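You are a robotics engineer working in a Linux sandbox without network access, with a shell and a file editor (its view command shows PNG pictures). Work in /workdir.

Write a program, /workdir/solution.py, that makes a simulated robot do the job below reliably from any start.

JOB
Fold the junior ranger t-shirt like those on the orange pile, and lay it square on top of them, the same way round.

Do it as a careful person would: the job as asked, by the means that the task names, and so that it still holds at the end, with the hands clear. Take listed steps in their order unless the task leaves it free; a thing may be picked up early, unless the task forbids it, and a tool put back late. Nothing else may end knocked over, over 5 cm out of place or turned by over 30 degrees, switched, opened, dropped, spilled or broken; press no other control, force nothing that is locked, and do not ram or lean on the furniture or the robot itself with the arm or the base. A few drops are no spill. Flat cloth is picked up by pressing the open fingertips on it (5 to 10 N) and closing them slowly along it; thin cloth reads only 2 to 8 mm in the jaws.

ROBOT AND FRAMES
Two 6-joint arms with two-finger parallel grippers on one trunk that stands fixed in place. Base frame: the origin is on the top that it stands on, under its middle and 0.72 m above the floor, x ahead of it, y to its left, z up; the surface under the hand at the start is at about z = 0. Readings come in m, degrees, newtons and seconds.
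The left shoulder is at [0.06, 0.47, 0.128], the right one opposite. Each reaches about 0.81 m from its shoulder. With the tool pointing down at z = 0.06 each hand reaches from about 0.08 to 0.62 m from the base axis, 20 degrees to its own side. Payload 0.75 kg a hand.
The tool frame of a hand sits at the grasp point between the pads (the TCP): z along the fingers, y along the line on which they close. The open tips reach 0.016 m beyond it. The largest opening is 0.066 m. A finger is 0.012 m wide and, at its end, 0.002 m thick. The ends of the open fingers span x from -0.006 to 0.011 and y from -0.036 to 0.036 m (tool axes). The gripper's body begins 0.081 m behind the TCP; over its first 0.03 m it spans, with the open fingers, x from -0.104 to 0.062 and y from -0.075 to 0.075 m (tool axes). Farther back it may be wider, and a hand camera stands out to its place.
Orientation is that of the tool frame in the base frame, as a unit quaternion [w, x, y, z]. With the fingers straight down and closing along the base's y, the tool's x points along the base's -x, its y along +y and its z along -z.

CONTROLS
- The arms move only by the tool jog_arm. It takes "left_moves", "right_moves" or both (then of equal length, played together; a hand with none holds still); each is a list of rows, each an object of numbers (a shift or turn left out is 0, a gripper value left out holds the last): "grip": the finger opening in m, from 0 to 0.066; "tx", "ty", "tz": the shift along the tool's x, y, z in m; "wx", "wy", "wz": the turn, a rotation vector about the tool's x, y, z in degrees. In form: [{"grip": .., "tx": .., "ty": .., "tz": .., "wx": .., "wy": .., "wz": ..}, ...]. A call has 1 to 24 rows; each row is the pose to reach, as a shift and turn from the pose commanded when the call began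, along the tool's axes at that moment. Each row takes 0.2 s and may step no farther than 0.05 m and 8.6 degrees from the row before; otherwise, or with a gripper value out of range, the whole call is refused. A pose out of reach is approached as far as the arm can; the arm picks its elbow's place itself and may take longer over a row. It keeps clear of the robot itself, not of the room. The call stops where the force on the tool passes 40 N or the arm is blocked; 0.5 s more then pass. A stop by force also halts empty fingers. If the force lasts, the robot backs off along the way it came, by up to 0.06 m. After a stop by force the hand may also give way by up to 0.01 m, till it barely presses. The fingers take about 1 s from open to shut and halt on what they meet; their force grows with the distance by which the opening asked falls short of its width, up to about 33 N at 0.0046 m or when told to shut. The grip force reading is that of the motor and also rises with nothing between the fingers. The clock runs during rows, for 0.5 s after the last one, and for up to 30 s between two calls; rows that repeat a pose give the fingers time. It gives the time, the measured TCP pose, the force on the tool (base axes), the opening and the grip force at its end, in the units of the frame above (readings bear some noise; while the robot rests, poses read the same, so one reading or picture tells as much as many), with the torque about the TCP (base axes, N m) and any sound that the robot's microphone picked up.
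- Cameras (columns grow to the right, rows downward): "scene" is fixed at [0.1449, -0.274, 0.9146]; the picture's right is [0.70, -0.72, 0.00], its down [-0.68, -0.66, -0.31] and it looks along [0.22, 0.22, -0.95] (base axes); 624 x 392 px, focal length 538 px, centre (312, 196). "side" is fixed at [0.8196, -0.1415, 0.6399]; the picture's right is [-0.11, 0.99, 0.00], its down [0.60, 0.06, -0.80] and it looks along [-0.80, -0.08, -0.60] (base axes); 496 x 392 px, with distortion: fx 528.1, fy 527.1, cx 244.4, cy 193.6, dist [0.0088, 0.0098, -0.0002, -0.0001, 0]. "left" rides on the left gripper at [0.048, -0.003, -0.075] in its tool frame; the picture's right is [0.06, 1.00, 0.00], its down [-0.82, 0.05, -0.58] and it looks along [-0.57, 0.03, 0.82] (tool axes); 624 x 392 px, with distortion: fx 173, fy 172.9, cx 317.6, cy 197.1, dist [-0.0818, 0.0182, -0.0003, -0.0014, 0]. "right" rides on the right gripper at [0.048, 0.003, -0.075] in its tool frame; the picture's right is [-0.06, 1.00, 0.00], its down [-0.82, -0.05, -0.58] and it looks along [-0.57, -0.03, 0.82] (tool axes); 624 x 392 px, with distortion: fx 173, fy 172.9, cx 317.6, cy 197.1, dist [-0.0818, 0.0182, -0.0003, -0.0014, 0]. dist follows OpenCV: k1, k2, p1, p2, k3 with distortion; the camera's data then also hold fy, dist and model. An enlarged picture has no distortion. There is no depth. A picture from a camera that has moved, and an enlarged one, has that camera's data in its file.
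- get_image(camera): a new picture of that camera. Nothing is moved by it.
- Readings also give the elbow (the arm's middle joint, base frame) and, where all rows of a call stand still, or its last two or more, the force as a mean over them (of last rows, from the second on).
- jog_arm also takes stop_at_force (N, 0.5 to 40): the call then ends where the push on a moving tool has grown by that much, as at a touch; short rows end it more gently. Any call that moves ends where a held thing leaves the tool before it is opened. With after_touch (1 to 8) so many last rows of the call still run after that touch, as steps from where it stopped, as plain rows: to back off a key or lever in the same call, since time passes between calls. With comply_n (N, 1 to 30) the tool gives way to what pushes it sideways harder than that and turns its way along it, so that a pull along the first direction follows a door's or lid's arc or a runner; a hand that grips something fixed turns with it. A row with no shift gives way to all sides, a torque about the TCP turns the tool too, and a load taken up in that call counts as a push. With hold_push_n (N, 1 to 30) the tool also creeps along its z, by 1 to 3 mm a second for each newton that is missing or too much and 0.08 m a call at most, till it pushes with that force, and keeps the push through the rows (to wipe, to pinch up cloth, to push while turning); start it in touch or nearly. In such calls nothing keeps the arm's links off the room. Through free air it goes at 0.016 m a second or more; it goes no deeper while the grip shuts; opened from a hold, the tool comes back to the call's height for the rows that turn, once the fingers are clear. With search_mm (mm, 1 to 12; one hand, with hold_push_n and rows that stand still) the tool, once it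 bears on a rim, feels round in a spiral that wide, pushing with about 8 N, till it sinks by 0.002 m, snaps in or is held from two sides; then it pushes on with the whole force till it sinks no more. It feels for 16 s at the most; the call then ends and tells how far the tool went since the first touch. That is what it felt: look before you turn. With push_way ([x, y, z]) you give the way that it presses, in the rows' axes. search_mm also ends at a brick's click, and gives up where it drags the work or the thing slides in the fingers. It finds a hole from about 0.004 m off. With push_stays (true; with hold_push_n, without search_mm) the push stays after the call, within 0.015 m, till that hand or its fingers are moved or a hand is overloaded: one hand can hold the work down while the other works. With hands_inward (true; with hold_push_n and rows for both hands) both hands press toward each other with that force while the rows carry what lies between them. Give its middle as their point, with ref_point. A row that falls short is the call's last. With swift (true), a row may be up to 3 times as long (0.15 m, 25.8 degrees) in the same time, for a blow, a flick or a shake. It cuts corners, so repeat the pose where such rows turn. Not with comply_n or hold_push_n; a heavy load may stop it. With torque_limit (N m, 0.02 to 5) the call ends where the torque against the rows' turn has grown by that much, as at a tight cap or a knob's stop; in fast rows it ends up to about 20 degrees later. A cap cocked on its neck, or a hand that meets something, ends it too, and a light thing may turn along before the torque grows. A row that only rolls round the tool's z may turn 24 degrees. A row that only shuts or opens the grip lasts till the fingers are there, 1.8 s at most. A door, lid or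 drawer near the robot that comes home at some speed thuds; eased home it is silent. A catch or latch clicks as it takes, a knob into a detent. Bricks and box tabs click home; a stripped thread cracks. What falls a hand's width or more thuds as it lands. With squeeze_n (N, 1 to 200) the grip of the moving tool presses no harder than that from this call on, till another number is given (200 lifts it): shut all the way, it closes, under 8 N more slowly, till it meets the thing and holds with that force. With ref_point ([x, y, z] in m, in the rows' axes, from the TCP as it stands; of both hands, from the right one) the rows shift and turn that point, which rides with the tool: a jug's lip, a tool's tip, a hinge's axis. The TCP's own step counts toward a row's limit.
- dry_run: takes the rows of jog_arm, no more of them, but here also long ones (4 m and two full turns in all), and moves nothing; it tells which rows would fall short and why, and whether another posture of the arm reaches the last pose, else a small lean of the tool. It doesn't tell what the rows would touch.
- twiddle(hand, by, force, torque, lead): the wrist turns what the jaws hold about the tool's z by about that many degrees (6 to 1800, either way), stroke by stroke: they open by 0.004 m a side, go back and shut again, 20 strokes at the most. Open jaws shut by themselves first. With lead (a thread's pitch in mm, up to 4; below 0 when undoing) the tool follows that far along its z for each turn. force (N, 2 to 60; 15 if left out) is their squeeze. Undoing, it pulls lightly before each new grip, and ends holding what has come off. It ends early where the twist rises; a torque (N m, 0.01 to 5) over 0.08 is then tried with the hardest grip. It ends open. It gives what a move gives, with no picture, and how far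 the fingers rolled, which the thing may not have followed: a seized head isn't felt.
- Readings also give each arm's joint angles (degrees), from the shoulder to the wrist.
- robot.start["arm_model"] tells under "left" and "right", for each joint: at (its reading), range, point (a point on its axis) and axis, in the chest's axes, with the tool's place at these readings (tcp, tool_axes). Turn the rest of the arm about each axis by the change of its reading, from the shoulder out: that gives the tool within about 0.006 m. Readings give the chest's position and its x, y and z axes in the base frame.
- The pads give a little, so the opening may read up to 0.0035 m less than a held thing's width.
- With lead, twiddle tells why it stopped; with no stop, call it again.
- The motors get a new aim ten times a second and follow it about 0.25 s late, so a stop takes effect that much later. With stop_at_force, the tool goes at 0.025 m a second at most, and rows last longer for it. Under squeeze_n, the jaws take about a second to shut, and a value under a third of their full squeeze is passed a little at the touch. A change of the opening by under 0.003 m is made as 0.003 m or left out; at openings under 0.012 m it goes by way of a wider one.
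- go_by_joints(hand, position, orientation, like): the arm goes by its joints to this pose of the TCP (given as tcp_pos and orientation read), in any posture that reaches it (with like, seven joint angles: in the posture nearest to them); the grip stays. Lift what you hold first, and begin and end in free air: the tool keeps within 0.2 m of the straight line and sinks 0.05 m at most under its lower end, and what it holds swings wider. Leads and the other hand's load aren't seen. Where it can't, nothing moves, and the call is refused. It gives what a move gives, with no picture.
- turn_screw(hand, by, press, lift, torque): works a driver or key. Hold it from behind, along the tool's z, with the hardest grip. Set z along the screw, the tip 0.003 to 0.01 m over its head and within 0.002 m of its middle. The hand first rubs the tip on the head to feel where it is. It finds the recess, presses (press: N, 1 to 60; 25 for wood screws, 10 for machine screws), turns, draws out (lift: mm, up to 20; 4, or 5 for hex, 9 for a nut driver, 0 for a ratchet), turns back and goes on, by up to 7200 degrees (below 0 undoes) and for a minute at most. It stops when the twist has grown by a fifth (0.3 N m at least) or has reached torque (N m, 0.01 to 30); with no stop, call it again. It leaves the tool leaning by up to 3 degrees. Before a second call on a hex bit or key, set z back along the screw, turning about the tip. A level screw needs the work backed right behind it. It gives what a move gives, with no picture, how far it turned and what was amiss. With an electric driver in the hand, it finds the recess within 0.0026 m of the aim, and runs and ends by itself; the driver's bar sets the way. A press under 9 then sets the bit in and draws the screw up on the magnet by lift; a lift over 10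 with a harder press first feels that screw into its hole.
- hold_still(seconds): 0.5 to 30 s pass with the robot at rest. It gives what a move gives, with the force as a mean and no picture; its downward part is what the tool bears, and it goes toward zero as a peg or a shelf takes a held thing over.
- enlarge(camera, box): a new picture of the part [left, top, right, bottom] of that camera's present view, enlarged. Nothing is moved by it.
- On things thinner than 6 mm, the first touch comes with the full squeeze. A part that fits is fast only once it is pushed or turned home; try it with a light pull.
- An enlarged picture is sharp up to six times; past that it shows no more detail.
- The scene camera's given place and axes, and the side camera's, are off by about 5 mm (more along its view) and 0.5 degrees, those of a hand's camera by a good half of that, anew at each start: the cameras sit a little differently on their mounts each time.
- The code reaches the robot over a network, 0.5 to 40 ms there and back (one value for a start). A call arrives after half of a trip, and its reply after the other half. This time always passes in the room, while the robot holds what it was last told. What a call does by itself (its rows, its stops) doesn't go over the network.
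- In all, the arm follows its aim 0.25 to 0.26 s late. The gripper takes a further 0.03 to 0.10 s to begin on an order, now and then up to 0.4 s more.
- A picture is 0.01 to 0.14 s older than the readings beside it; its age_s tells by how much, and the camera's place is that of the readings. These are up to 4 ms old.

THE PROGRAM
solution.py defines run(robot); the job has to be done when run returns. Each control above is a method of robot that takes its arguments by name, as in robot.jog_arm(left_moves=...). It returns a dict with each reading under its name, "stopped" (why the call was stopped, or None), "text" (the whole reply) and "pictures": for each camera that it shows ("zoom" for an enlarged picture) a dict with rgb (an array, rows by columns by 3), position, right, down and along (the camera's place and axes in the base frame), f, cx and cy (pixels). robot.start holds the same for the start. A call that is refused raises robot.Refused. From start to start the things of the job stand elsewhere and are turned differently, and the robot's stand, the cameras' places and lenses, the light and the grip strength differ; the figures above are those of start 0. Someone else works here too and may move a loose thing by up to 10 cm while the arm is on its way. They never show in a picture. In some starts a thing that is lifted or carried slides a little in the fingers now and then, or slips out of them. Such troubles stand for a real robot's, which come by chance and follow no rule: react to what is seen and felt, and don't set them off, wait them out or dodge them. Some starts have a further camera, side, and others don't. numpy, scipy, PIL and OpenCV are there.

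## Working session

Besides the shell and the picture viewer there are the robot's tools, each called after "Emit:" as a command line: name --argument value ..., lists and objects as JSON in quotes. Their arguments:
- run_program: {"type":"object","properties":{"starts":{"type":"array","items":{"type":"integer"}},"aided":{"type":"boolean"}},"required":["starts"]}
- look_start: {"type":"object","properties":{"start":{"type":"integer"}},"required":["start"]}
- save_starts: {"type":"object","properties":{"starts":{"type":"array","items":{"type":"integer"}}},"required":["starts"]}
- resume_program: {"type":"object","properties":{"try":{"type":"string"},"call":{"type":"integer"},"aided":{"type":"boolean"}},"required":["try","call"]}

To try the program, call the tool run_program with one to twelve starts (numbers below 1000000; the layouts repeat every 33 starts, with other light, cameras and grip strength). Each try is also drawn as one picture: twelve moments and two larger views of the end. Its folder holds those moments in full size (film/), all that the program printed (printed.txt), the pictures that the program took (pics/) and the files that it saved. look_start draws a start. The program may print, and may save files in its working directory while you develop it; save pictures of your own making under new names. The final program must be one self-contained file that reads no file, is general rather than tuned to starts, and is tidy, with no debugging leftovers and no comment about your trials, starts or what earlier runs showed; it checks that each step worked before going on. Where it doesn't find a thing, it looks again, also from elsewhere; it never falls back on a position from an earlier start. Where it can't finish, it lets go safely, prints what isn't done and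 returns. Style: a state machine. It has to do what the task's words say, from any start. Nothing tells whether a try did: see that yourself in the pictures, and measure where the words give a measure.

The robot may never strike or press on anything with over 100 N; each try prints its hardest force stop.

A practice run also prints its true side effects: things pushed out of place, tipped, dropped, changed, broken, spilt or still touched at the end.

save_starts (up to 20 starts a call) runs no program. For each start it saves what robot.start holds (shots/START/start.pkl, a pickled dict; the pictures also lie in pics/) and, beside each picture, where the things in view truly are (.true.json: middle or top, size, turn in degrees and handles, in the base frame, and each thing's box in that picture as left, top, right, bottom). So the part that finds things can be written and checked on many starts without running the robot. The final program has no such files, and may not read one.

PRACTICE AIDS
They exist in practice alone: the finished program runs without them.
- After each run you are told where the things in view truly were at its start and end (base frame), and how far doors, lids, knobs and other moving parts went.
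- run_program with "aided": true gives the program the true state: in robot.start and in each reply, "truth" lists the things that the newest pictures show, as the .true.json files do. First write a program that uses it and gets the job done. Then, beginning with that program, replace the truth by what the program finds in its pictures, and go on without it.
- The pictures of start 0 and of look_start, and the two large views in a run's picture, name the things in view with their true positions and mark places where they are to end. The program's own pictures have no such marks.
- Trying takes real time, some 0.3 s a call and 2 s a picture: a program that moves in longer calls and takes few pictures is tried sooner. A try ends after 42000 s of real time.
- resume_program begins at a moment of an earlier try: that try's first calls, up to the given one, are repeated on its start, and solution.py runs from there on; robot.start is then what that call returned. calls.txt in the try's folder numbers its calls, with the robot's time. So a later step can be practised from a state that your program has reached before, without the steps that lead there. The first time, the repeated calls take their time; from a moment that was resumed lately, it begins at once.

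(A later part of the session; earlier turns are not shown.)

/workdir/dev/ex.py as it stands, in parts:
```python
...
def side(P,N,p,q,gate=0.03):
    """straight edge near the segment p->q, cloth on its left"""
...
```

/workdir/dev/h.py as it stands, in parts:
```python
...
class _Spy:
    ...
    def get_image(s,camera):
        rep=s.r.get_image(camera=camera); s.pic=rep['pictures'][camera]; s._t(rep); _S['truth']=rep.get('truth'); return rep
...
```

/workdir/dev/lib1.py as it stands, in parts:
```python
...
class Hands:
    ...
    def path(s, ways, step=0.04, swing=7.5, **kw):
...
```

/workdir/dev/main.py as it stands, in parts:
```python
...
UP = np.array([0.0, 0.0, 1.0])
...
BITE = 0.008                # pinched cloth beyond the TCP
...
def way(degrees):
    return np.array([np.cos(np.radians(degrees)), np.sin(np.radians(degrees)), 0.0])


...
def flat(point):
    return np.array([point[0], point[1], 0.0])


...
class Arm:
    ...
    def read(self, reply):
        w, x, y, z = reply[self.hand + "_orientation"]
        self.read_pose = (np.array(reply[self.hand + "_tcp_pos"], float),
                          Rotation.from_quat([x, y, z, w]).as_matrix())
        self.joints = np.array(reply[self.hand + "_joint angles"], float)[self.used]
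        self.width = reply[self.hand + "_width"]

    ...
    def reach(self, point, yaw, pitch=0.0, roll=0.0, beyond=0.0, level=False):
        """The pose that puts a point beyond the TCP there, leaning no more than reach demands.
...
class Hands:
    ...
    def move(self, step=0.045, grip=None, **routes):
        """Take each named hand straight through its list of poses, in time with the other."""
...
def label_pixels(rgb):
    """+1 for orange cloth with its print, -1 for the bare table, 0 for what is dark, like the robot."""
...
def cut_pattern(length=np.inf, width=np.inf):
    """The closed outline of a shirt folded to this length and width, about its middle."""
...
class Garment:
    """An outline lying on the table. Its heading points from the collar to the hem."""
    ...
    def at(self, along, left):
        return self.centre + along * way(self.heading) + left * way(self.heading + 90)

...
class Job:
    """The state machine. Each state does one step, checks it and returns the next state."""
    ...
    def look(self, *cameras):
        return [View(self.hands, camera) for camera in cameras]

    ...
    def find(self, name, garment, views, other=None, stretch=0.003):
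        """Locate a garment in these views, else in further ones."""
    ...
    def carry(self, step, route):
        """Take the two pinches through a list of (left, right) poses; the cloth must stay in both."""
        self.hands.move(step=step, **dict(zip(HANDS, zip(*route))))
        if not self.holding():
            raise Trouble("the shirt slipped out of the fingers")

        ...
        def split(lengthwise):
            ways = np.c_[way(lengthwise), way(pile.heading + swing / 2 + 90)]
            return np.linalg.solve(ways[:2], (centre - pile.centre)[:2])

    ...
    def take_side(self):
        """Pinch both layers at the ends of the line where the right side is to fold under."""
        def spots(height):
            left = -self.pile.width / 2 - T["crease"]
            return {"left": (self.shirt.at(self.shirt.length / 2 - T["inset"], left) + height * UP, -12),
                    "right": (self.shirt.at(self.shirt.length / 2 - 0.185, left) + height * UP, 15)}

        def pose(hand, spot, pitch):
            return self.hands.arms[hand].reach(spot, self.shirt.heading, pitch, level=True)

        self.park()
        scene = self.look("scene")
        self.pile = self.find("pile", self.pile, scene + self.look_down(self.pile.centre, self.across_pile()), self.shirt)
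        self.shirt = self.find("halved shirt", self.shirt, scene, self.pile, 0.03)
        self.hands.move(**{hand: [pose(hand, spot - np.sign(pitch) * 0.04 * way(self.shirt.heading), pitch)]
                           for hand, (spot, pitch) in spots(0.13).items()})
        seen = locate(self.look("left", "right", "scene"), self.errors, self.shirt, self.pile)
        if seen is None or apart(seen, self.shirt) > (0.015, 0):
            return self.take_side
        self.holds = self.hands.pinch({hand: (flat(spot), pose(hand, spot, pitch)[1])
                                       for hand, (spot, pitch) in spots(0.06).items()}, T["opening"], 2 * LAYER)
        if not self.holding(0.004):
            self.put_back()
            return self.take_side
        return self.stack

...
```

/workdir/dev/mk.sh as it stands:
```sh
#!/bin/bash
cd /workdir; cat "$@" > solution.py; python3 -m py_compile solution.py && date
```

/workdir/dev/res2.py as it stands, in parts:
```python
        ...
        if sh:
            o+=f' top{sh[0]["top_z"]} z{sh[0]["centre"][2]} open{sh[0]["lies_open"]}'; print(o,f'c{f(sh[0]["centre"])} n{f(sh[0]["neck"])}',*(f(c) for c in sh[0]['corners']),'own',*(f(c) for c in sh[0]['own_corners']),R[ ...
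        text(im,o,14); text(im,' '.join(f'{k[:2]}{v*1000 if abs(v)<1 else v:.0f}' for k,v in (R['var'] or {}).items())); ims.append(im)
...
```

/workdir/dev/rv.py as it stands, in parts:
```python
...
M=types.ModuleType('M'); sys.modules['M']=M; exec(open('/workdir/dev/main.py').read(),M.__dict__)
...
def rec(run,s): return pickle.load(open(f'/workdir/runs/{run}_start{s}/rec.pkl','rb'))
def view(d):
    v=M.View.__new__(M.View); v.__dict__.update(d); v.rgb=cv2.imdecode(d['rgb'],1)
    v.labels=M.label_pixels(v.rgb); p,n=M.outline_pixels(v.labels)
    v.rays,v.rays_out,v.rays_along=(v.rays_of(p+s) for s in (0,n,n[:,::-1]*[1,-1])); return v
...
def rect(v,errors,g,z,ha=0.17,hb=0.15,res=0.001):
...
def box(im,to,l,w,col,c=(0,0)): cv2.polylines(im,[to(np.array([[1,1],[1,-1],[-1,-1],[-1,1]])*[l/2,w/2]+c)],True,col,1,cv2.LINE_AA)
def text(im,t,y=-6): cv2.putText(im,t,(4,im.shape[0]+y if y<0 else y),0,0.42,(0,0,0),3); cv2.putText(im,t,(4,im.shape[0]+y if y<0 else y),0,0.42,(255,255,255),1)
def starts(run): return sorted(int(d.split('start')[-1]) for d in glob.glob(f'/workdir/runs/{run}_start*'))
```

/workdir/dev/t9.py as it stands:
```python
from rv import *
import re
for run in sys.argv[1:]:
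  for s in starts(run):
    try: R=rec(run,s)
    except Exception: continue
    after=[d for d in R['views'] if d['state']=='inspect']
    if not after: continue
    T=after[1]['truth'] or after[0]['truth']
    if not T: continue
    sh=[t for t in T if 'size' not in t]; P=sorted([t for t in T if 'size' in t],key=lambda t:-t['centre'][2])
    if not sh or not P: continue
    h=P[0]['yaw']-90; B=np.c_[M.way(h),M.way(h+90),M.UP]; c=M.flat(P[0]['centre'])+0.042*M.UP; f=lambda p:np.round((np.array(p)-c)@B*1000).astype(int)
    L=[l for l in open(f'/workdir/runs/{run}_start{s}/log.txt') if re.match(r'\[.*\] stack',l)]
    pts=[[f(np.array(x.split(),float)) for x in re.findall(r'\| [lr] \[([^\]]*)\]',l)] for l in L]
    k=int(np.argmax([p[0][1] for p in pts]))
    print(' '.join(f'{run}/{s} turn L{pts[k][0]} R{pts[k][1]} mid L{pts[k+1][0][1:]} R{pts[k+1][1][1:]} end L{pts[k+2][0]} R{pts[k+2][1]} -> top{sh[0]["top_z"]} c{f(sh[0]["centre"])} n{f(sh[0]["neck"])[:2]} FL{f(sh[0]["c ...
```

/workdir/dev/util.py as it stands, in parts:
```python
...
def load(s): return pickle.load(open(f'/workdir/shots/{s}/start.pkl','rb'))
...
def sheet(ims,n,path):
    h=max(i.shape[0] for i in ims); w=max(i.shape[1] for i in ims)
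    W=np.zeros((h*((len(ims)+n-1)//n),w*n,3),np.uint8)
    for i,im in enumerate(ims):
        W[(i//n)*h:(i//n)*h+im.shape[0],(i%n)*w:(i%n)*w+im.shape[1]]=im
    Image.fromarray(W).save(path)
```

Emit:
run_program --starts '[34,35,36,37,38,39,40,41,42,43,44,45]' --aided true

```text
start 34: the program ran to its end; ended at 198 s after 137 calls; force stops 0; side effects: none; picture: runs/015_start34/film.png
truly, at the start (base frame, m): orange t-shirt middle [0.264, -0.101, 0.002], its own corners (two of the hem, then the upper outer ends) [[0.525, -0.216, 0.002], [0.456, 0.11, 0.002], [0.099, 0.122, 0.003], [0.204, -0.372, 0.003]], the middle of its top edge [0.066, -0.143, 0.002], 100% lying open; folded orange t-shirt middle [0.283, 0.332, 0.031], turned 112.0 degrees; folded orange t-shirt middle [0.286, 0.329, 0.01], turned 110.0 degrees
truly, at the end (base frame, m): orange t-shirt middle [0.287, 0.336, 0.056], its own corners (two of the hem, then the upper outer ends) [[0.204, 0.281, 0.043], [0.21, 0.292, 0.043], [0.311, 0.277, 0.043], [0.241, 0.357, 0.053]], the middle of its top edge [0.176, 0.329, 0.053], 25% lying open; folded orange t-shirt middle [0.281, 0.33, 0.031], turned 109.0 degrees; folded orange t-shirt middle [0.273, 0.33, 0.01], turned 109.0 degrees

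start 35: the program ran to its end; ended at 208 s after 147 calls; force stops 0; side effects: none; picture: runs/015_start35/film.png
truly, at the start (base frame, m): orange t-shirt middle [0.264, -0.101, 0.002], its own corners (two of the hem, then the upper outer ends) [[0.525, -0.216, 0.002], [0.456, 0.11, 0.002], [0.099, 0.122, 0.003], [0.204, -0.372, 0.003]], the middle of its top edge [0.066, -0.143, 0.002], 100% lying open; folded orange t-shirt middle [0.348, 0.357, 0.031], turned 79.0 degrees; folded orange t-shirt middle [0.35, 0.357, 0.01], turned 76.0 degrees
truly, at the end (base frame, m): orange t-shirt middle [0.339, 0.345, 0.052], its own corners (two of the hem, then the upper outer ends) [[0.24, 0.348, 0.043], [0.249, 0.391, 0.043], [0.305, 0.313, 0.043], [0.328, 0.395, 0.051]], the middle of its top edge [0.23, 0.373, 0.046], 29% lying open; folded orange t-shirt middle [0.341, 0.337, 0.031], turned 75.0 degrees; folded orange t-shirt middle [0.336, 0.344, 0.01], turned 75.0 degrees

start 36: the program ran to its end; ended at 168 s after 112 calls; force stops 0; side effects: none; picture: runs/015_start36/film.png
truly, at the start (base frame, m): orange t-shirt middle [0.264, -0.101, 0.002], its own corners (two of the hem, then the upper outer ends) [[0.525, -0.216, 0.002], [0.456, 0.11, 0.002], [0.099, 0.122, 0.003], [0.204, -0.372, 0.003]], the middle of its top edge [0.066, -0.143, 0.002], 100% lying open; folded orange t-shirt middle [0.28, 0.242, 0.031], turned 78.0 degrees; folded orange t-shirt middle [0.282, 0.241, 0.01], turned 75.0 degrees
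truly, at the end (base frame, m): orange t-shirt middle [0.28, 0.235, 0.053], its own corners (two of the hem, then the upper outer ends) [[0.181, 0.245, 0.043], [0.196, 0.286, 0.043], [0.239, 0.197, 0.043], [0.276, 0.284, 0.051]], the middle of its top edge [0.175, 0.269, 0.047], 28% lying open; folded orange t-shirt middle [0.283, 0.229, 0.031], turned 74.0 degrees; folded orange t-shirt middle [0.284, 0.233, 0.01], turned 74.0 degrees

start 37: the program ran to its end; ended at 214 s after 148 calls; force stops 0; side effects: none; picture: runs/015_start37/film.png
truly, at the start (base frame, m): orange t-shirt middle [0.264, -0.101, 0.002], its own corners (two of the hem, then the upper outer ends) [[0.525, -0.216, 0.002], [0.456, 0.11, 0.002], [0.099, 0.122, 0.003], [0.204, -0.372, 0.003]], the middle of its top edge [0.066, -0.143, 0.002], 100% lying open; folded orange t-shirt middle [0.335, 0.336, 0.031], turned 100.0 degrees; folded orange t-shirt middle [0.335, 0.326, 0.01], turned 98.0 degrees
truly, at the end (base frame, m): orange t-shirt middle [0.335, 0.341, 0.052], its own corners (two of the hem, then the upper outer ends) [[0.242, 0.293, 0.043], [0.262, 0.345, 0.043], [0.333, 0.304, 0.043], [0.291, 0.38, 0.053]], the middle of its top edge [0.219, 0.319, 0.041], 30% lying open; folded orange t-shirt middle [0.333, 0.331, 0.031], turned 99.0 degrees; folded orange t-shirt middle [0.324, 0.325, 0.01], turned 98.0 degrees

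start 38: the program ran to its end; ended at 211 s after 143 calls; force stops 0; side effects: none; picture: runs/015_start38/film.png
truly, at the start (base frame, m): orange t-shirt middle [0.264, -0.101, 0.002], its own corners (two of the hem, then the upper outer ends) [[0.525, -0.216, 0.002], [0.456, 0.11, 0.002], [0.099, 0.122, 0.003], [0.204, -0.372, 0.003]], the middle of its top edge [0.066, -0.143, 0.002], 100% lying open; folded orange t-shirt middle [0.327, 0.264, 0.031], turned 117.0 degrees; folded orange t-shirt middle [0.33, 0.265, 0.01], turned 115.0 degrees
truly, at the end (base frame, m): orange t-shirt middle [0.322, 0.263, 0.052], its own corners (two of the hem, then the upper outer ends) [[0.249, 0.21, 0.043], [0.225, 0.238, 0.043], [0.325, 0.211, 0.043], [0.281, 0.296, 0.051]], the middle of its top edge [0.218, 0.216, 0.045], 29% lying open; folded orange t-shirt middle [0.324, 0.261, 0.031], turned 115.0 degrees; folded orange t-shirt middle [0.318, 0.263, 0.01], turned 115.0 degrees

start 39: the program ran to its end; ended at 220 s after 144 calls; force stops 0; side effects: none; picture: runs/015_start39/film.png
truly, at the start (base frame, m): orange t-shirt middle [0.264, -0.101, 0.002], its own corners (two of the hem, then the upper outer ends) [[0.525, -0.216, 0.002], [0.456, 0.11, 0.002], [0.099, 0.122, 0.003], [0.204, -0.372, 0.003]], the middle of its top edge [0.066, -0.143, 0.002], 100% lying open; folded orange t-shirt middle [0.347, 0.326, 0.031], turned 80.0 degrees; folded orange t-shirt middle [0.349, 0.327, 0.01], turned 78.0 degrees
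truly, at the end (base frame, m): orange t-shirt middle [0.333, 0.323, 0.054], its own corners (two of the hem, then the upper outer ends) [[0.239, 0.322, 0.043], [0.24, 0.355, 0.043], [0.289, 0.299, 0.044], [0.327, 0.373, 0.054]], the middle of its top edge [0.226, 0.342, 0.045], 28% lying open; folded orange t-shirt middle [0.344, 0.32, 0.031], turned 78.0 degrees; folded orange t-shirt middle [0.338, 0.327, 0.01], turned 77.0 degrees

start 40: the program ran to its end; ended at 210 s after 144 calls; force stops 0; side effects: none; picture: runs/015_start40/film.png
truly, at the start (base frame, m): orange t-shirt middle [0.264, -0.101, 0.002], its own corners (two of the hem, then the upper outer ends) [[0.525, -0.216, 0.002], [0.456, 0.11, 0.002], [0.099, 0.122, 0.003], [0.204, -0.372, 0.003]], the middle of its top edge [0.066, -0.143, 0.002], 100% lying open; folded orange t-shirt middle [0.349, 0.336, 0.031], turned 86.0 degrees; folded orange t-shirt middle [0.351, 0.336, 0.01], turned 83.0 degrees
truly, at the end (base frame, m): orange t-shirt middle [0.351, 0.336, 0.055], its own corners (two of the hem, then the upper outer ends) [[0.26, 0.342, 0.043], [0.253, 0.357, 0.043], [0.314, 0.277, 0.043], [0.343, 0.391, 0.055]], the middle of its top edge [0.243, 0.357, 0.054], 25% lying open; folded orange t-shirt middle [0.352, 0.331, 0.031], turned 83.0 degrees; folded orange t-shirt middle [0.346, 0.339, 0.01], turned 83.0 degrees

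start 41: the program ran to its end; ended at 205 s after 138 calls; force stops 0; side effects: none; picture: runs/015_start41/film.png
truly, at the start (base frame, m): orange t-shirt middle [0.264, -0.101, 0.002], its own corners (two of the hem, then the upper outer ends) [[0.525, -0.216, 0.002], [0.456, 0.11, 0.002], [0.099, 0.122, 0.003], [0.204, -0.372, 0.003]], the middle of its top edge [0.066, -0.143, 0.002], 100% lying open; folded orange t-shirt middle [0.36, 0.339, 0.031], turned 79.0 degrees; folded orange t-shirt middle [0.362, 0.34, 0.01], turned 77.0 degrees
truly, at the end (base frame, m): orange t-shirt middle [0.36, 0.33, 0.054], its own corners (two of the hem, then the upper outer ends) [[0.267, 0.34, 0.043], [0.264, 0.366, 0.043], [0.337, 0.277, 0.043], [0.351, 0.38, 0.054]], the middle of its top edge [0.257, 0.364, 0.05], 25% lying open; folded orange t-shirt middle [0.362, 0.33, 0.031], turned 77.0 degrees; folded orange t-shirt middle [0.357, 0.339, 0.01], turned 77.0 degrees

start 42: the program ran to its end; ended at 246 s after 159 calls; force stops 0; side effects: none; picture: runs/015_start42/film.png
truly, at the start (base frame, m): orange t-shirt middle [0.264, -0.101, 0.002], its own corners (two of the hem, then the upper outer ends) [[0.525, -0.216, 0.002], [0.456, 0.11, 0.002], [0.099, 0.122, 0.003], [0.204, -0.372, 0.003]], the middle of its top edge [0.066, -0.143, 0.002], 100% lying open; folded orange t-shirt middle [0.361, 0.287, 0.031], turned 110.0 degrees; folded orange t-shirt middle [0.363, 0.282, 0.01], turned 107.0 degrees
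truly, at the end (base frame, m): orange t-shirt middle [0.366, 0.285, 0.052], its own corners (two of the hem, then the upper outer ends) [[0.274, 0.22, 0.043], [0.268, 0.276, 0.043], [0.359, 0.234, 0.043], [0.323, 0.316, 0.051]], the middle of its top edge [0.257, 0.257, 0.047], 28% lying open; folded orange t-shirt middle [0.36, 0.28, 0.031], turned 107.0 degrees; folded orange t-shirt middle [0.352, 0.278, 0.01], turned 107.0 degrees

start 43: the program ran to its end; ended at 198 s after 136 calls; force stops 0; side effects: none; picture: runs/015_start43/film.png
truly, at the start (base frame, m): orange t-shirt middle [0.264, -0.101, 0.002], its own corners (two of the hem, then the upper outer ends) [[0.525, -0.216, 0.002], [0.456, 0.11, 0.002], [0.099, 0.122, 0.003], [0.204, -0.372, 0.003]], the middle of its top edge [0.066, -0.143, 0.002], 100% lying open; folded orange t-shirt middle [0.271, 0.313, 0.031], turned 111.0 degrees; folded orange t-shirt middle [0.273, 0.308, 0.01], turned 108.0 degrees
truly, at the end (base frame, m): orange t-shirt middle [0.291, 0.311, 0.054], its own corners (two of the hem, then the upper outer ends) [[0.202, 0.286, 0.043], [0.219, 0.282, 0.043], [0.311, 0.229, 0.043], [0.241, 0.352, 0.051]], the middle of its top edge [0.171, 0.31, 0.043], 26% lying open; folded orange t-shirt middle [0.278, 0.31, 0.031], turned 107.0 degrees; folded orange t-shirt middle [0.27, 0.307, 0.01], turned 106.0 degrees

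start 44: the program ran to its end; ended at 202 s after 135 calls; force stops 0; side effects: none; picture: runs/015_start44/film.png
truly, at the start (base frame, m): orange t-shirt middle [0.264, -0.101, 0.002], its own corners (two of the hem, then the upper outer ends) [[0.525, -0.216, 0.002], [0.456, 0.11, 0.002], [0.099, 0.122, 0.003], [0.204, -0.372, 0.003]], the middle of its top edge [0.066, -0.143, 0.002], 100% lying open; folded orange t-shirt middle [0.285, 0.318, 0.031], turned 77.0 degrees; folded orange t-shirt middle [0.286, 0.317, 0.01], turned 74.0 degrees
truly, at the end (base frame, m): orange t-shirt middle [0.29, 0.309, 0.053], its own corners (two of the hem, then the upper outer ends) [[0.202, 0.335, 0.043], [0.22, 0.35, 0.043], [0.267, 0.278, 0.043], [0.279, 0.364, 0.051]], the middle of its top edge [0.176, 0.335, 0.044], 28% lying open; folded orange t-shirt middle [0.284, 0.307, 0.031], turned 74.0 degrees; folded orange t-shirt middle [0.279, 0.312, 0.01], turned 73.0 degrees

start 45: the program ran to its end; ended at 212 s after 146 calls; force stops 0; side effects: none; picture: runs/015_start45/film.png
truly, at the start (base frame, m): orange t-shirt middle [0.264, -0.101, 0.002], its own corners (two of the hem, then the upper outer ends) [[0.525, -0.216, 0.002], [0.456, 0.11, 0.002], [0.099, 0.122, 0.003], [0.204, -0.372, 0.003]], the middle of its top edge [0.066, -0.143, 0.002], 100% lying open; folded orange t-shirt middle [0.335, 0.38, 0.031], turned 92.0 degrees; folded orange t-shirt middle [0.336, 0.377, 0.01], turned 89.0 degrees
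truly, at the end (base frame, m): orange t-shirt middle [0.329, 0.374, 0.055], its own corners (two of the hem, then the upper outer ends) [[0.241, 0.36, 0.043], [0.236, 0.388, 0.043], [0.299, 0.329, 0.043], [0.314, 0.419, 0.056]], the middle of its top edge [0.219, 0.375, 0.044], 27% lying open; folded orange t-shirt middle [0.334, 0.372, 0.031], turned 89.0 degrees; folded orange t-shirt middle [0.327, 0.374, 0.01], turned 88.0 degrees
```

```bash
cd /workdir/dev && python3 res2.py 015 | grep '\.1 ' | cut -c1-210; python3 t9.py 015 | cut -c1-110
```

```text
34.1 top0.084 z0.056 open0.25 c[8 3] n[-99  32] [108  70] [-101   88] [-100  -73] [ 93 -81] own [-88 -22] [-79 -14] [ 13 -60] [-30  38] {'tension': 0.002}
35.1 top0.072 z0.052 open0.29 c[-5  9] n[-119    8] [ 92 106] [-107  107] [-110  -85] [ 91 -86] own [-101  -14] [-103   30] [-29 -32] [-27  53] {'tension': 0.008}
36.1 top0.087 z0.053 open0.27 c[-5  4] n[-115    8] [90 84] [-101  106] [-106  -87] [ 93 -82] own [-103  -12] [-99  31] [-33 -43] [-22  51] {'tension': 0.008, 'wait': 12}
37.1 top0.077 z0.052 open0.3 c[ 4 10] n[-116    7] [104 106] [-111   88] [-108  -87] [100 -78] own [-96 -22] [-69  26] [ -5 -27] [-34  56] {'tension': 0.014}
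38.1 top0.076 z0.052 open0.29 c[-1  3] n[-115    3] [ 90 102] [-107   95] [-105  -87] [ 94 -88] own [-89 -14] [-99  21] [-20 -46] [-23  51] {'tension': 0.014, 'wait': 12}
39.1 top0.076 z0.054 open0.28 c[-12   1] n[-124   -6] [88 74] [-125   85] [-113  -93] [ 88 -88] own [-104  -21] [-111   11] [-50 -33] [-28  48] {'tension': 0.02}
40.1 top0.082 z0.055 open0.25 c[-1  4] n[-111   12] [73 75] [-101  101] [-102  -81] [ 98 -73] own [-91   0] [-101   13] [-31 -59] [-15  58] {'opening': 0.04, 'tension': 0.008}
41.1 top0.089 z0.054 open0.25 c[-2  0] n[-111   11] [72 59] [-108   90] [-100  -88] [100 -77] own [-95 -10] [-104   14] [-13 -57] [-22  47] {'opening': 0.04, 'tension': 0.014}
42.1 top0.076 z0.052 open0.28 c[7 4] n[-105   10] [114  79] [-95 102] [-98 -88] [ 98 -82] own [-100  -30] [-89  25] [-15 -43] [-23  45] {'opening': 0.034, 'tension': 0.01}
015/34 turn L[ 88 127 180] R[-72 105 157] mid L[ -4 107] R[-12 87] end L[ 88 -70 38] R[-73 -73 41] -> top0.103
015/35 turn L[ 80 124 178] R[-80 105 161] mid L[ -7 103] R[-12 90] end L[ 74 -74 41] R[-86 -74 40] -> top0.077
015/36 turn L[ 80 130 179] R[-85 107 159] mid L[ -4 108] R[-11 89] end L[ 79 -71 39] R[-83 -76 42] -> top0.095
015/37 turn L[ 85 131 171] R[-78 107 162] mid L[ -1 100] R[-9 90] end L[ 84 -67 40] R[-83 -73 40] -> top0.085 
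015/38 turn L[ 83 125 178] R[-79 101 163] mid L[ -7 106] R[-17 90] end L[ 84 -75 39] R[-81 -80 40] -> top0.079
015/39 turn L[ 67 130 173] R[-97 104 160] mid L[ -4 102] R[-16 88] end L[ 71 -70 39] R[-97 -80 41] -> top0.097
015/40 turn L[ 76 127 180] R[-86 106 163] mid L[ -5 107] R[-11 88] end L[ 76 -69 39] R[-85 -75 40] -> top0.093
015/41 turn L[ 80 124 176] R[-82 102 156] mid L[ -9 104] R[-16 83] end L[ 79 -79 38] R[-85 -83 41] -> top0.098
015/42 turn L[ 83 132 179] R[-84 113 158] mid L[ 1 106] R[-6 88] end L[ 84 -69 40] R[-83 -70 40] -> top0.085 c
015/43 turn L[ 89 129 178] R[-71 106 159] mid L[ -2 108] R[-12 86] end L[ 84 -70 41] R[-79 -71 41] -> top0.095
015/44 turn L[ 92 130 177] R[-73 113 158] mid L[ 1 106] R[-7 88] end L[ 94 -70 39] R[-74 -72 40] -> top0.091 c
015/45 turn L[ 63 130 177] R[-89 106 160] mid L[ -4 106] R[-14 87] end L[ 68 -70 40] R[-87 -78 40] -> top0.097Traceback (most recent call last):
  File "/workdir/dev/res2.py", line 19, in <module>
    text(im,o,14); text(im,' '.join(f'{k[:2]}{v*1000 if abs(v)<1 else v:.0f}' for k,v in (R['var'] or {}).items())); ims.append(im)
                           ~~~~~~~~^^^^^^^^^^^^^^^^^^^^^^^^^^^^^^^^^^^^^^^^^^^^^^^^^^^^^^^^^^^^^^^^^^^^^^^^^^^^^^^
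  File "/workdir/dev/res2.py", line 19, in <genexpr>
    text(im,o,14); text(im,' '.join(f'{k[:2]}{v*1000 if abs(v)<1 else v:.0f}' for k,v in (R['var'] or {}).items())); ims.append(im)
                                                        ~~~^^^
TypeError: bad operand type for abs(): 'tuple'
```

View /tmp/a.png

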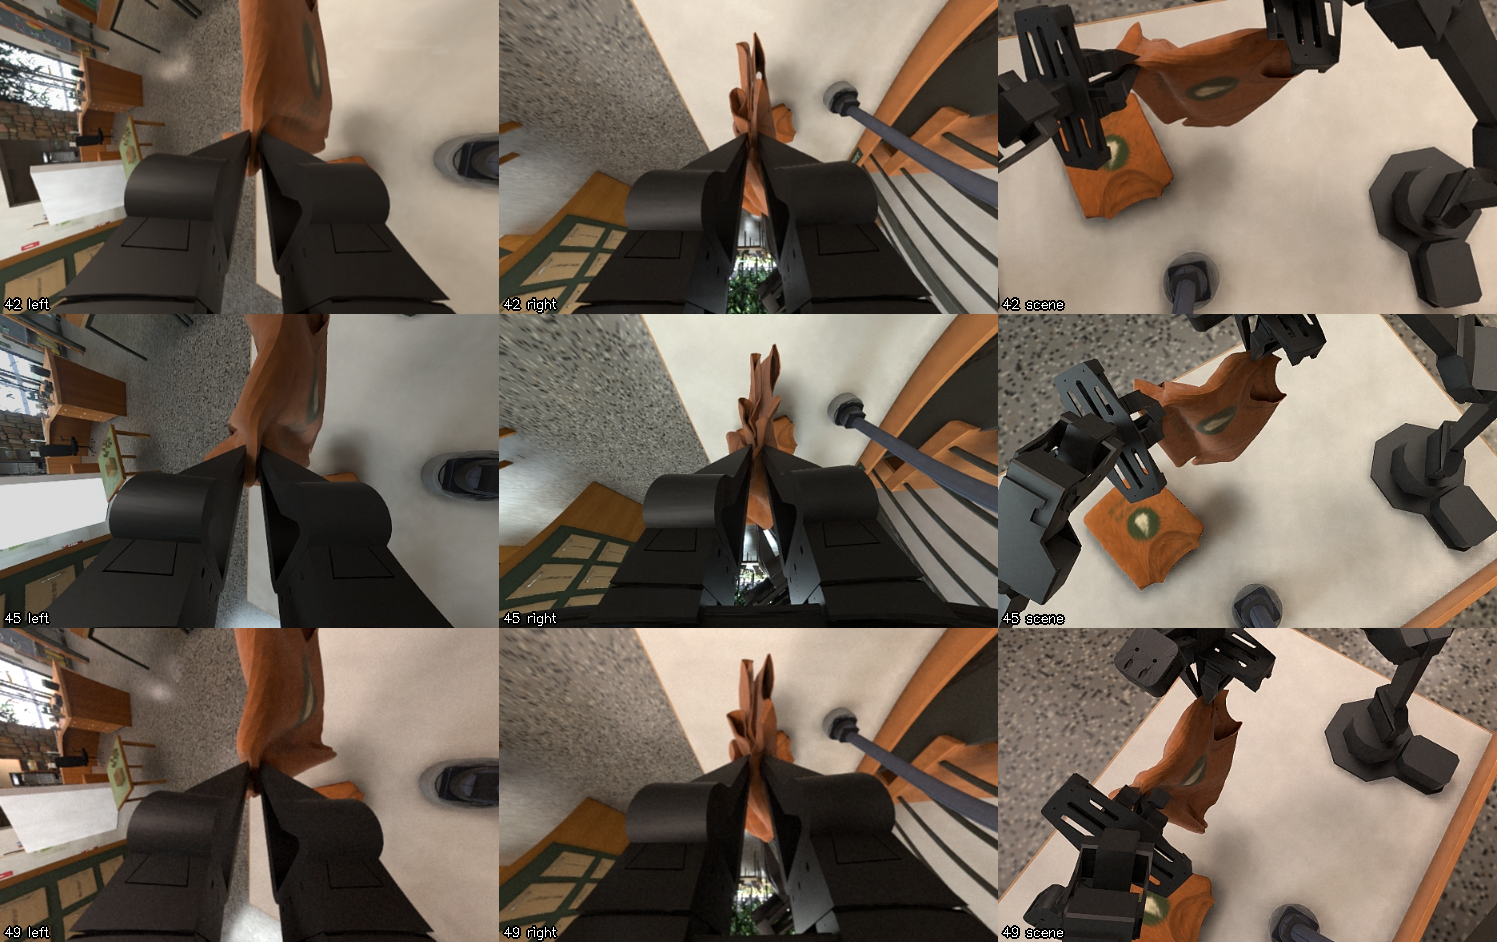

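```bash
cd /workdir/dev && cat > res3.py <<'E'
"""final top view of each try; RUN [starts]; K=index of the inspect pair"""
from rv import *
import os
run=sys.argv[1]; ims=[]; K=int(os.environ.get('K',-1))
if os.path.exists('/tmp/a.png'): os.remove('/tmp/a.png')
for s in list(map(int,sys.argv[2:])) or starts(run):
    try: R=rec(run,s)
    except Exception: continue
    after=[d for d in R['views'] if d['state']=='inspect']
    if len(after)<2: continue
    e=R['loc'][-1]['errors']; k=list(range(0,len(after)-1,2))[K]
    T=after[k+1]['truth'] or after[k]['truth']; sh=[t for t in T if 'size' not in t]; P=sorted([t for t in T if 'size' in t],key=lambda t:-t['centre'][2])
    if not P: continue
    h=P[0]['yaw']-90; g=M.Garment(M.cut_pattern(.229,.189),.042,M.flat(P[0]['centre']),h)
    B=np.c_[M.way(h),M.way(h+90)]; f=lambda p:np.round((np.array(p)-P[0]['centre'])@B*1000).astype(int)
    (a,to),(b,_)=(rect(view(d),e,g,0.042+0.016,0.15,0.14,0.0009) for d in after[k:k+2])
    im=b.copy(); im[:,155:]=a[:,155:]; box(im,to,0.229,0.189,(0,255,255))
    o=f'{s}'; var=' '.join(f'{k[:3]}{str(v).replace("0.",".")}' for k,v in (R['var'] or {}).items())
    if sh:
        o+=f' top{sh[0]["top_z"]} z{sh[0]["centre"][2]} open{sh[0]["lies_open"]}'; print(' '.join(' '.join(map(str,(o,f'c{f(sh[0]["centre"])} n{f(sh[0]["neck"])}',*(f(c) for c in sh[0]['corners']),var))).split()))
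    text(im,o,14); text(im,var); ims.append(im)
sheet(ims,4 if len(ims)>6 else 3,'/tmp/a.png')
E
python3 res3.py 015 | tail -3
```

```text
43 top0.079 z0.054 open0.26 c[13 -3] n[-103 32] [114 77] [-108 88] [-106 -75] [ 96 -88] ten.01 fir(-.115, .31) sec(.0, .23)
44 top0.083 z0.053 open0.28 c[5 4] n[-112 -1] [80 99] [-91 96] [-105 -87] [ 98 -87] ten.01 ins.016
45 top0.082 z0.055 open0.27 c[-5 2] n[-116 -1] [54 95] [-112 88] [-101 -92] [ 96 -85] ten.014 ins.03
```

View /tmp/a.png

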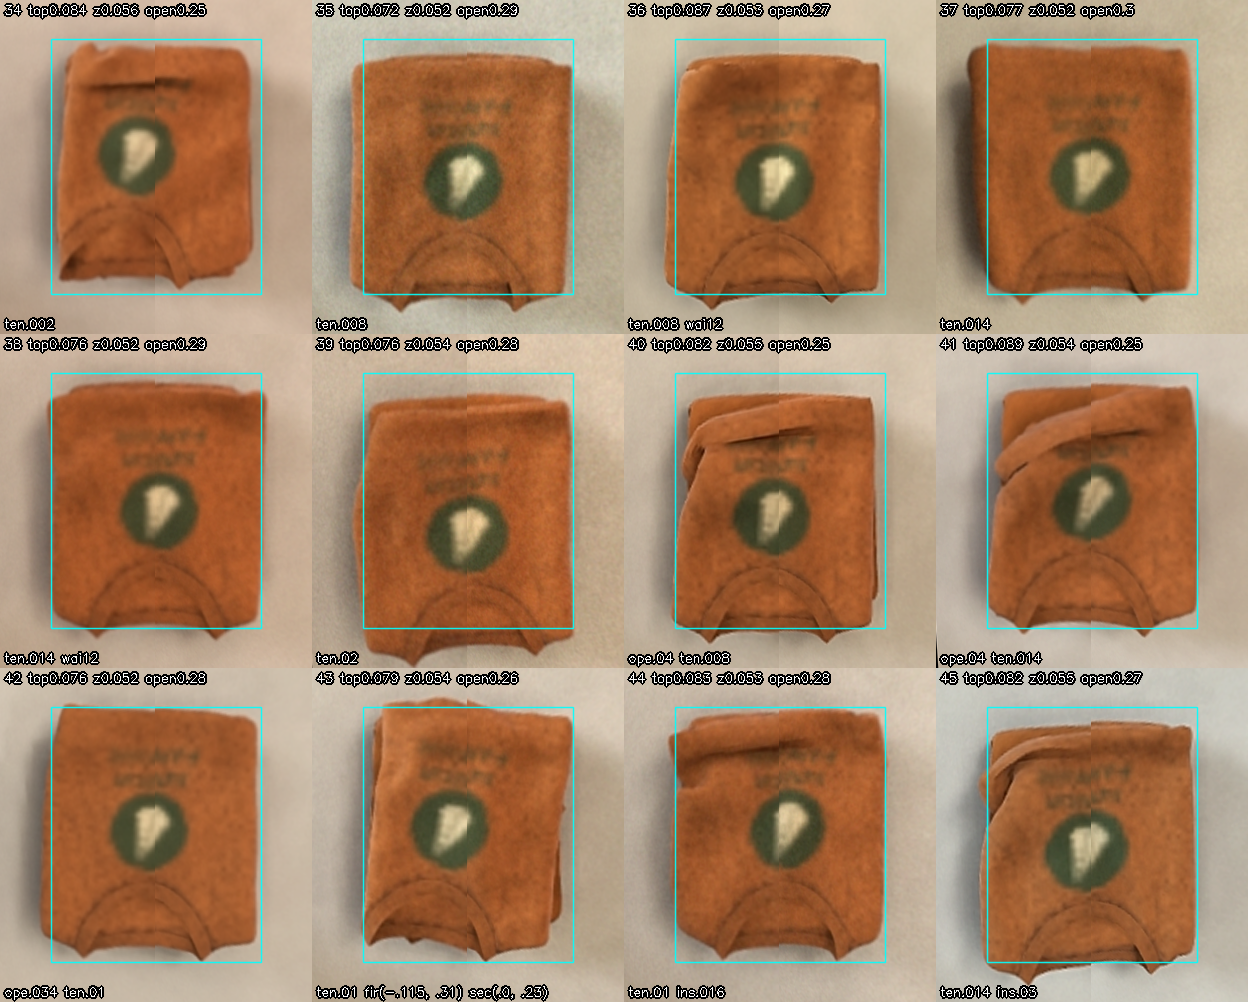

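```bash
cd /workdir/dev && cat > w1.py <<'E'
"""RUN INDEXES [starts]: views of state stack"""
from rv import *
import os
if os.path.exists('/tmp/a.png'): os.remove('/tmp/a.png')
ims=[]; run=sys.argv[1]; idx=eval(sys.argv[2])
for s in list(map(int,sys.argv[3:])) or starts(run):
    R=rec(run,s); V=[d for d in R['views'] if d['state']=='stack']
    for i in idx:
        if i>=len(V): continue
        d=V[i]; im=cv2.imdecode(d['rgb'],1); im=np.clip(im*(220/np.percentile(im,97)),0,255).astype(np.uint8)
        if d['camera']!='scene': im=cv2.resize(im[0:230,230:460],(250,250))
        else:
            m=(M.label_pixels(im)>0); y,x=np.nonzero(m[:,:420]); cx,cy=int(np.clip(np.median(x),115,509)),int(np.clip(np.median(y),115,277)); im=cv2.resize(im[cy-115:cy+115,cx-115:cx+115],(250,250))
        text(im,f'{s} {i} {d["camera"]}'); ims.append(im)
sheet(ims,6,'/tmp/a.png')
E
python3 w1.py 015 "(0,1)"
```

```text
(no output)
```

View /tmp/a.png

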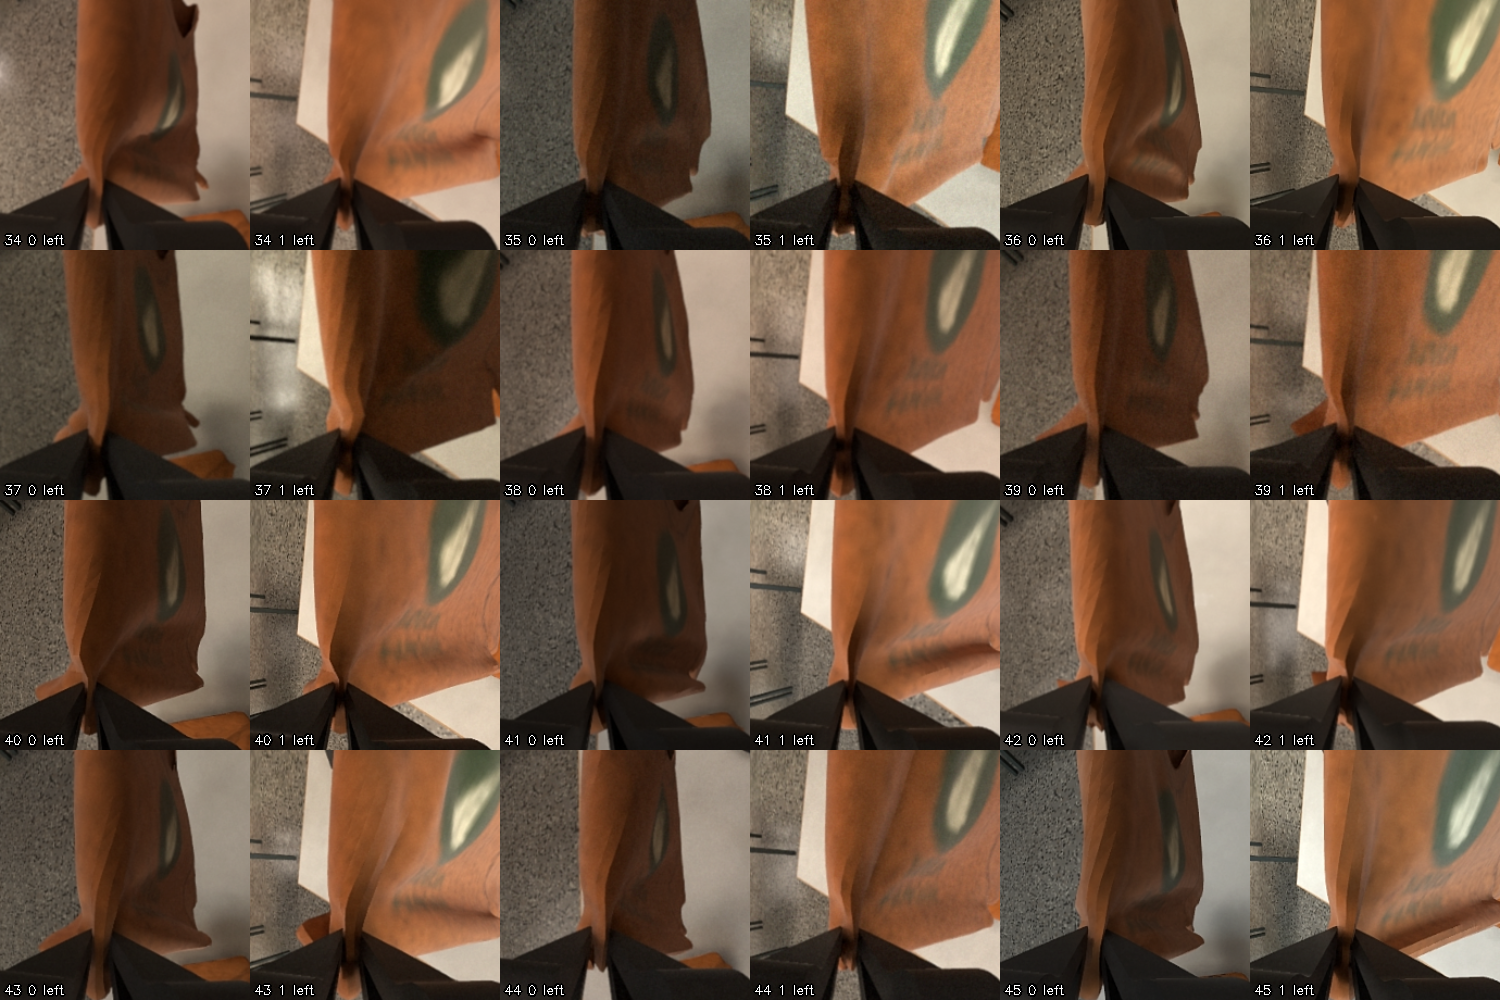

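```bash
cd /workdir/dev && cat > v.py <<'E'
SNAP=(); STOP=()
VAR={1:dict(),2:dict(),3:dict(),4:dict(opening=.04),5:dict(opening=.04),6:dict(opening=.04),
     7:dict(inset=.03),8:dict(inset=.03,opening=.066),9:dict(inset=.010),10:dict(inset=.010,opening=.04),11:dict(opening=.066),12:dict(inset=.014,opening=.066)}
def fetch_pile(s): return s.take_side
Job.fetch_pile=fetch_pile
def stack(s):
    _S['state']='stack'
    shirt,hold=s.shirt,s.holds[0]; span=np.linalg.norm(hold-s.holds[1]); yaw=shirt.heading
    def grips(point,height,ten=.008,tilt=0,pl=0,pr=0):
        d=np.cos(np.radians(tilt))*way(yaw)+np.sin(np.radians(tilt))*UP; P=point+height*UP
        return (s.left.reach(P+ten/2*d,yaw,-12+tilt+pl,0,beyond=BITE),s.right.reach(P-(span+ten/2)*d,yaw,15+tilt+pr,0,beyond=BITE))
    lifted=hold+0.07*way(yaw+90)+0.04*way(yaw)
    s.carry(0.035,[grips(hold+p*(lifted-hold),h) for p,h in ((0.5,0.15),(0.9,0.28),(1,0.37))])
    for k in (dict(),dict(tilt=-10),dict(),dict(pl=25),dict(),dict(ten=.024),dict()):
        s.carry(0.01,[grips(lifted,0.37,**k)]*4)
        s.look('left','scene')
        if 'side' in s.hands.robot.start['pictures']: _rec.setdefault('side',[]).append(cv2.imencode('.png',s.hands.robot.r.get_image(camera='side')['pictures']['side']['rgb'])[1])
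Job.stack=stack
E
./mk.sh dev/main.py dev/ids.py dev/v.py dev/h.py && python3 fake.py 1 2 2>&1 | cut -c1-150 | head; python3 - <<'E'
import sys; sys.path.insert(0,'/workdir/dev')
from util import *
print([s for s in range(33) if 'side' in load(s)['pictures']])
import glob
print([ (d[-2:],len(glob.glob(d+'/pics/*side.png'))) for d in sorted(glob.glob('/workdir/runs/015_*'))])
E
```

```text
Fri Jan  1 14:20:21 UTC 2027
FAIL stack KeyError('pictures')
1 t 73 last stack pushes 0 jump 28
    survey 0.0 left [0.348 0.06  0.215] [ 55.  31.  48.  -0. 100.  48.] miss 0.000 jump 28 low 0.294
    measure_pile 9.0 left [0.411 0.078 0.162] [  48.   36.   48.    1.   95. -109.] miss 0.000 jump 27 low 0.241
2 t 73 last stack pushes 0 jump 28
    measure_pile 9.0 left [0.411 0.078 0.162] [  48.   36.   48.    1.   95. -109.] miss 0.000 jump 28 low 0.241
    take_side 57.8 left [0.36  0.054 0.174] [  53.   24.   67.    4.   78. -175.] miss 0.013 jump 3 low 0.230
    take_side 62.9 left [ 0.364 -0.035  0.108] [  56.   45.   45.    7.   80. -175.] miss 0.072 jump 3 low 0.164
    take_side 64.4 left [ 0.363 -0.059  0.032] [  58.   52.   46.    8.   71. -175.] miss 0.073 jump 0 low 0.086
    take_side 66.3 left [ 0.363 -0.062  0.019] [  58.   53.   46.    8.   69. -175.] miss 0.073 jump 1 low 0.073
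[0, 1, 2, 3, 4, 5, 6, 7, 8, 9, 10, 11, 12, 13, 14, 15, 16, 17, 18, 19, 20, 21, 22, 23, 24, 25, 26, 27, 28, 29, 30, 31, 32]
[('34', 1), ('35', 1), ('36', 1), ('37', 1), ('38', 1), ('39', 1), ('40', 1), ('41', 1), ('42', 1), ('43', 1), ('44', 1), ('45', 1)]
```

```bash
cd /workdir/dev && python3 - <<'E'
s=open('main.py').read()
s=s.replace('''        self.shirt = self.find("halved shirt", self.shirt, scene, self.pile, 0.03)
        self.hands.move(**{hand''','''        self.shirt = self.find("halved shirt", self.shirt, scene, self.pile, 0.03)
        self.hands.move(left=[self.left.reach(self.shirt.at(0.16, -0.09) + 0.22 * UP, self.shirt.heading - 90)])
        self.hands.move(**{hand''')
open('main.py','w').write(s)
E
./mk.sh dev/main.py dev/ids.py dev/v.py dev/h.py && python3 fake.py 2 3 2>&1 | cut -c1-150 | head
```

```text
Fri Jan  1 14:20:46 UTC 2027
FAIL stack KeyError('pictures')
2 t 74 last stack pushes 0 jump 28
    measure_pile 9.0 left [0.411 0.078 0.162] [  48.   36.   48.    1.   95. -109.] miss 0.000 jump 28 low 0.241
3 t 75 last stack pushes 0 jump 27
    measure_pile 9.0 left [0.411 0.078 0.162] [  48.   36.   48.    1.   95. -109.] miss 0.000 jump 27 low 0.241
```

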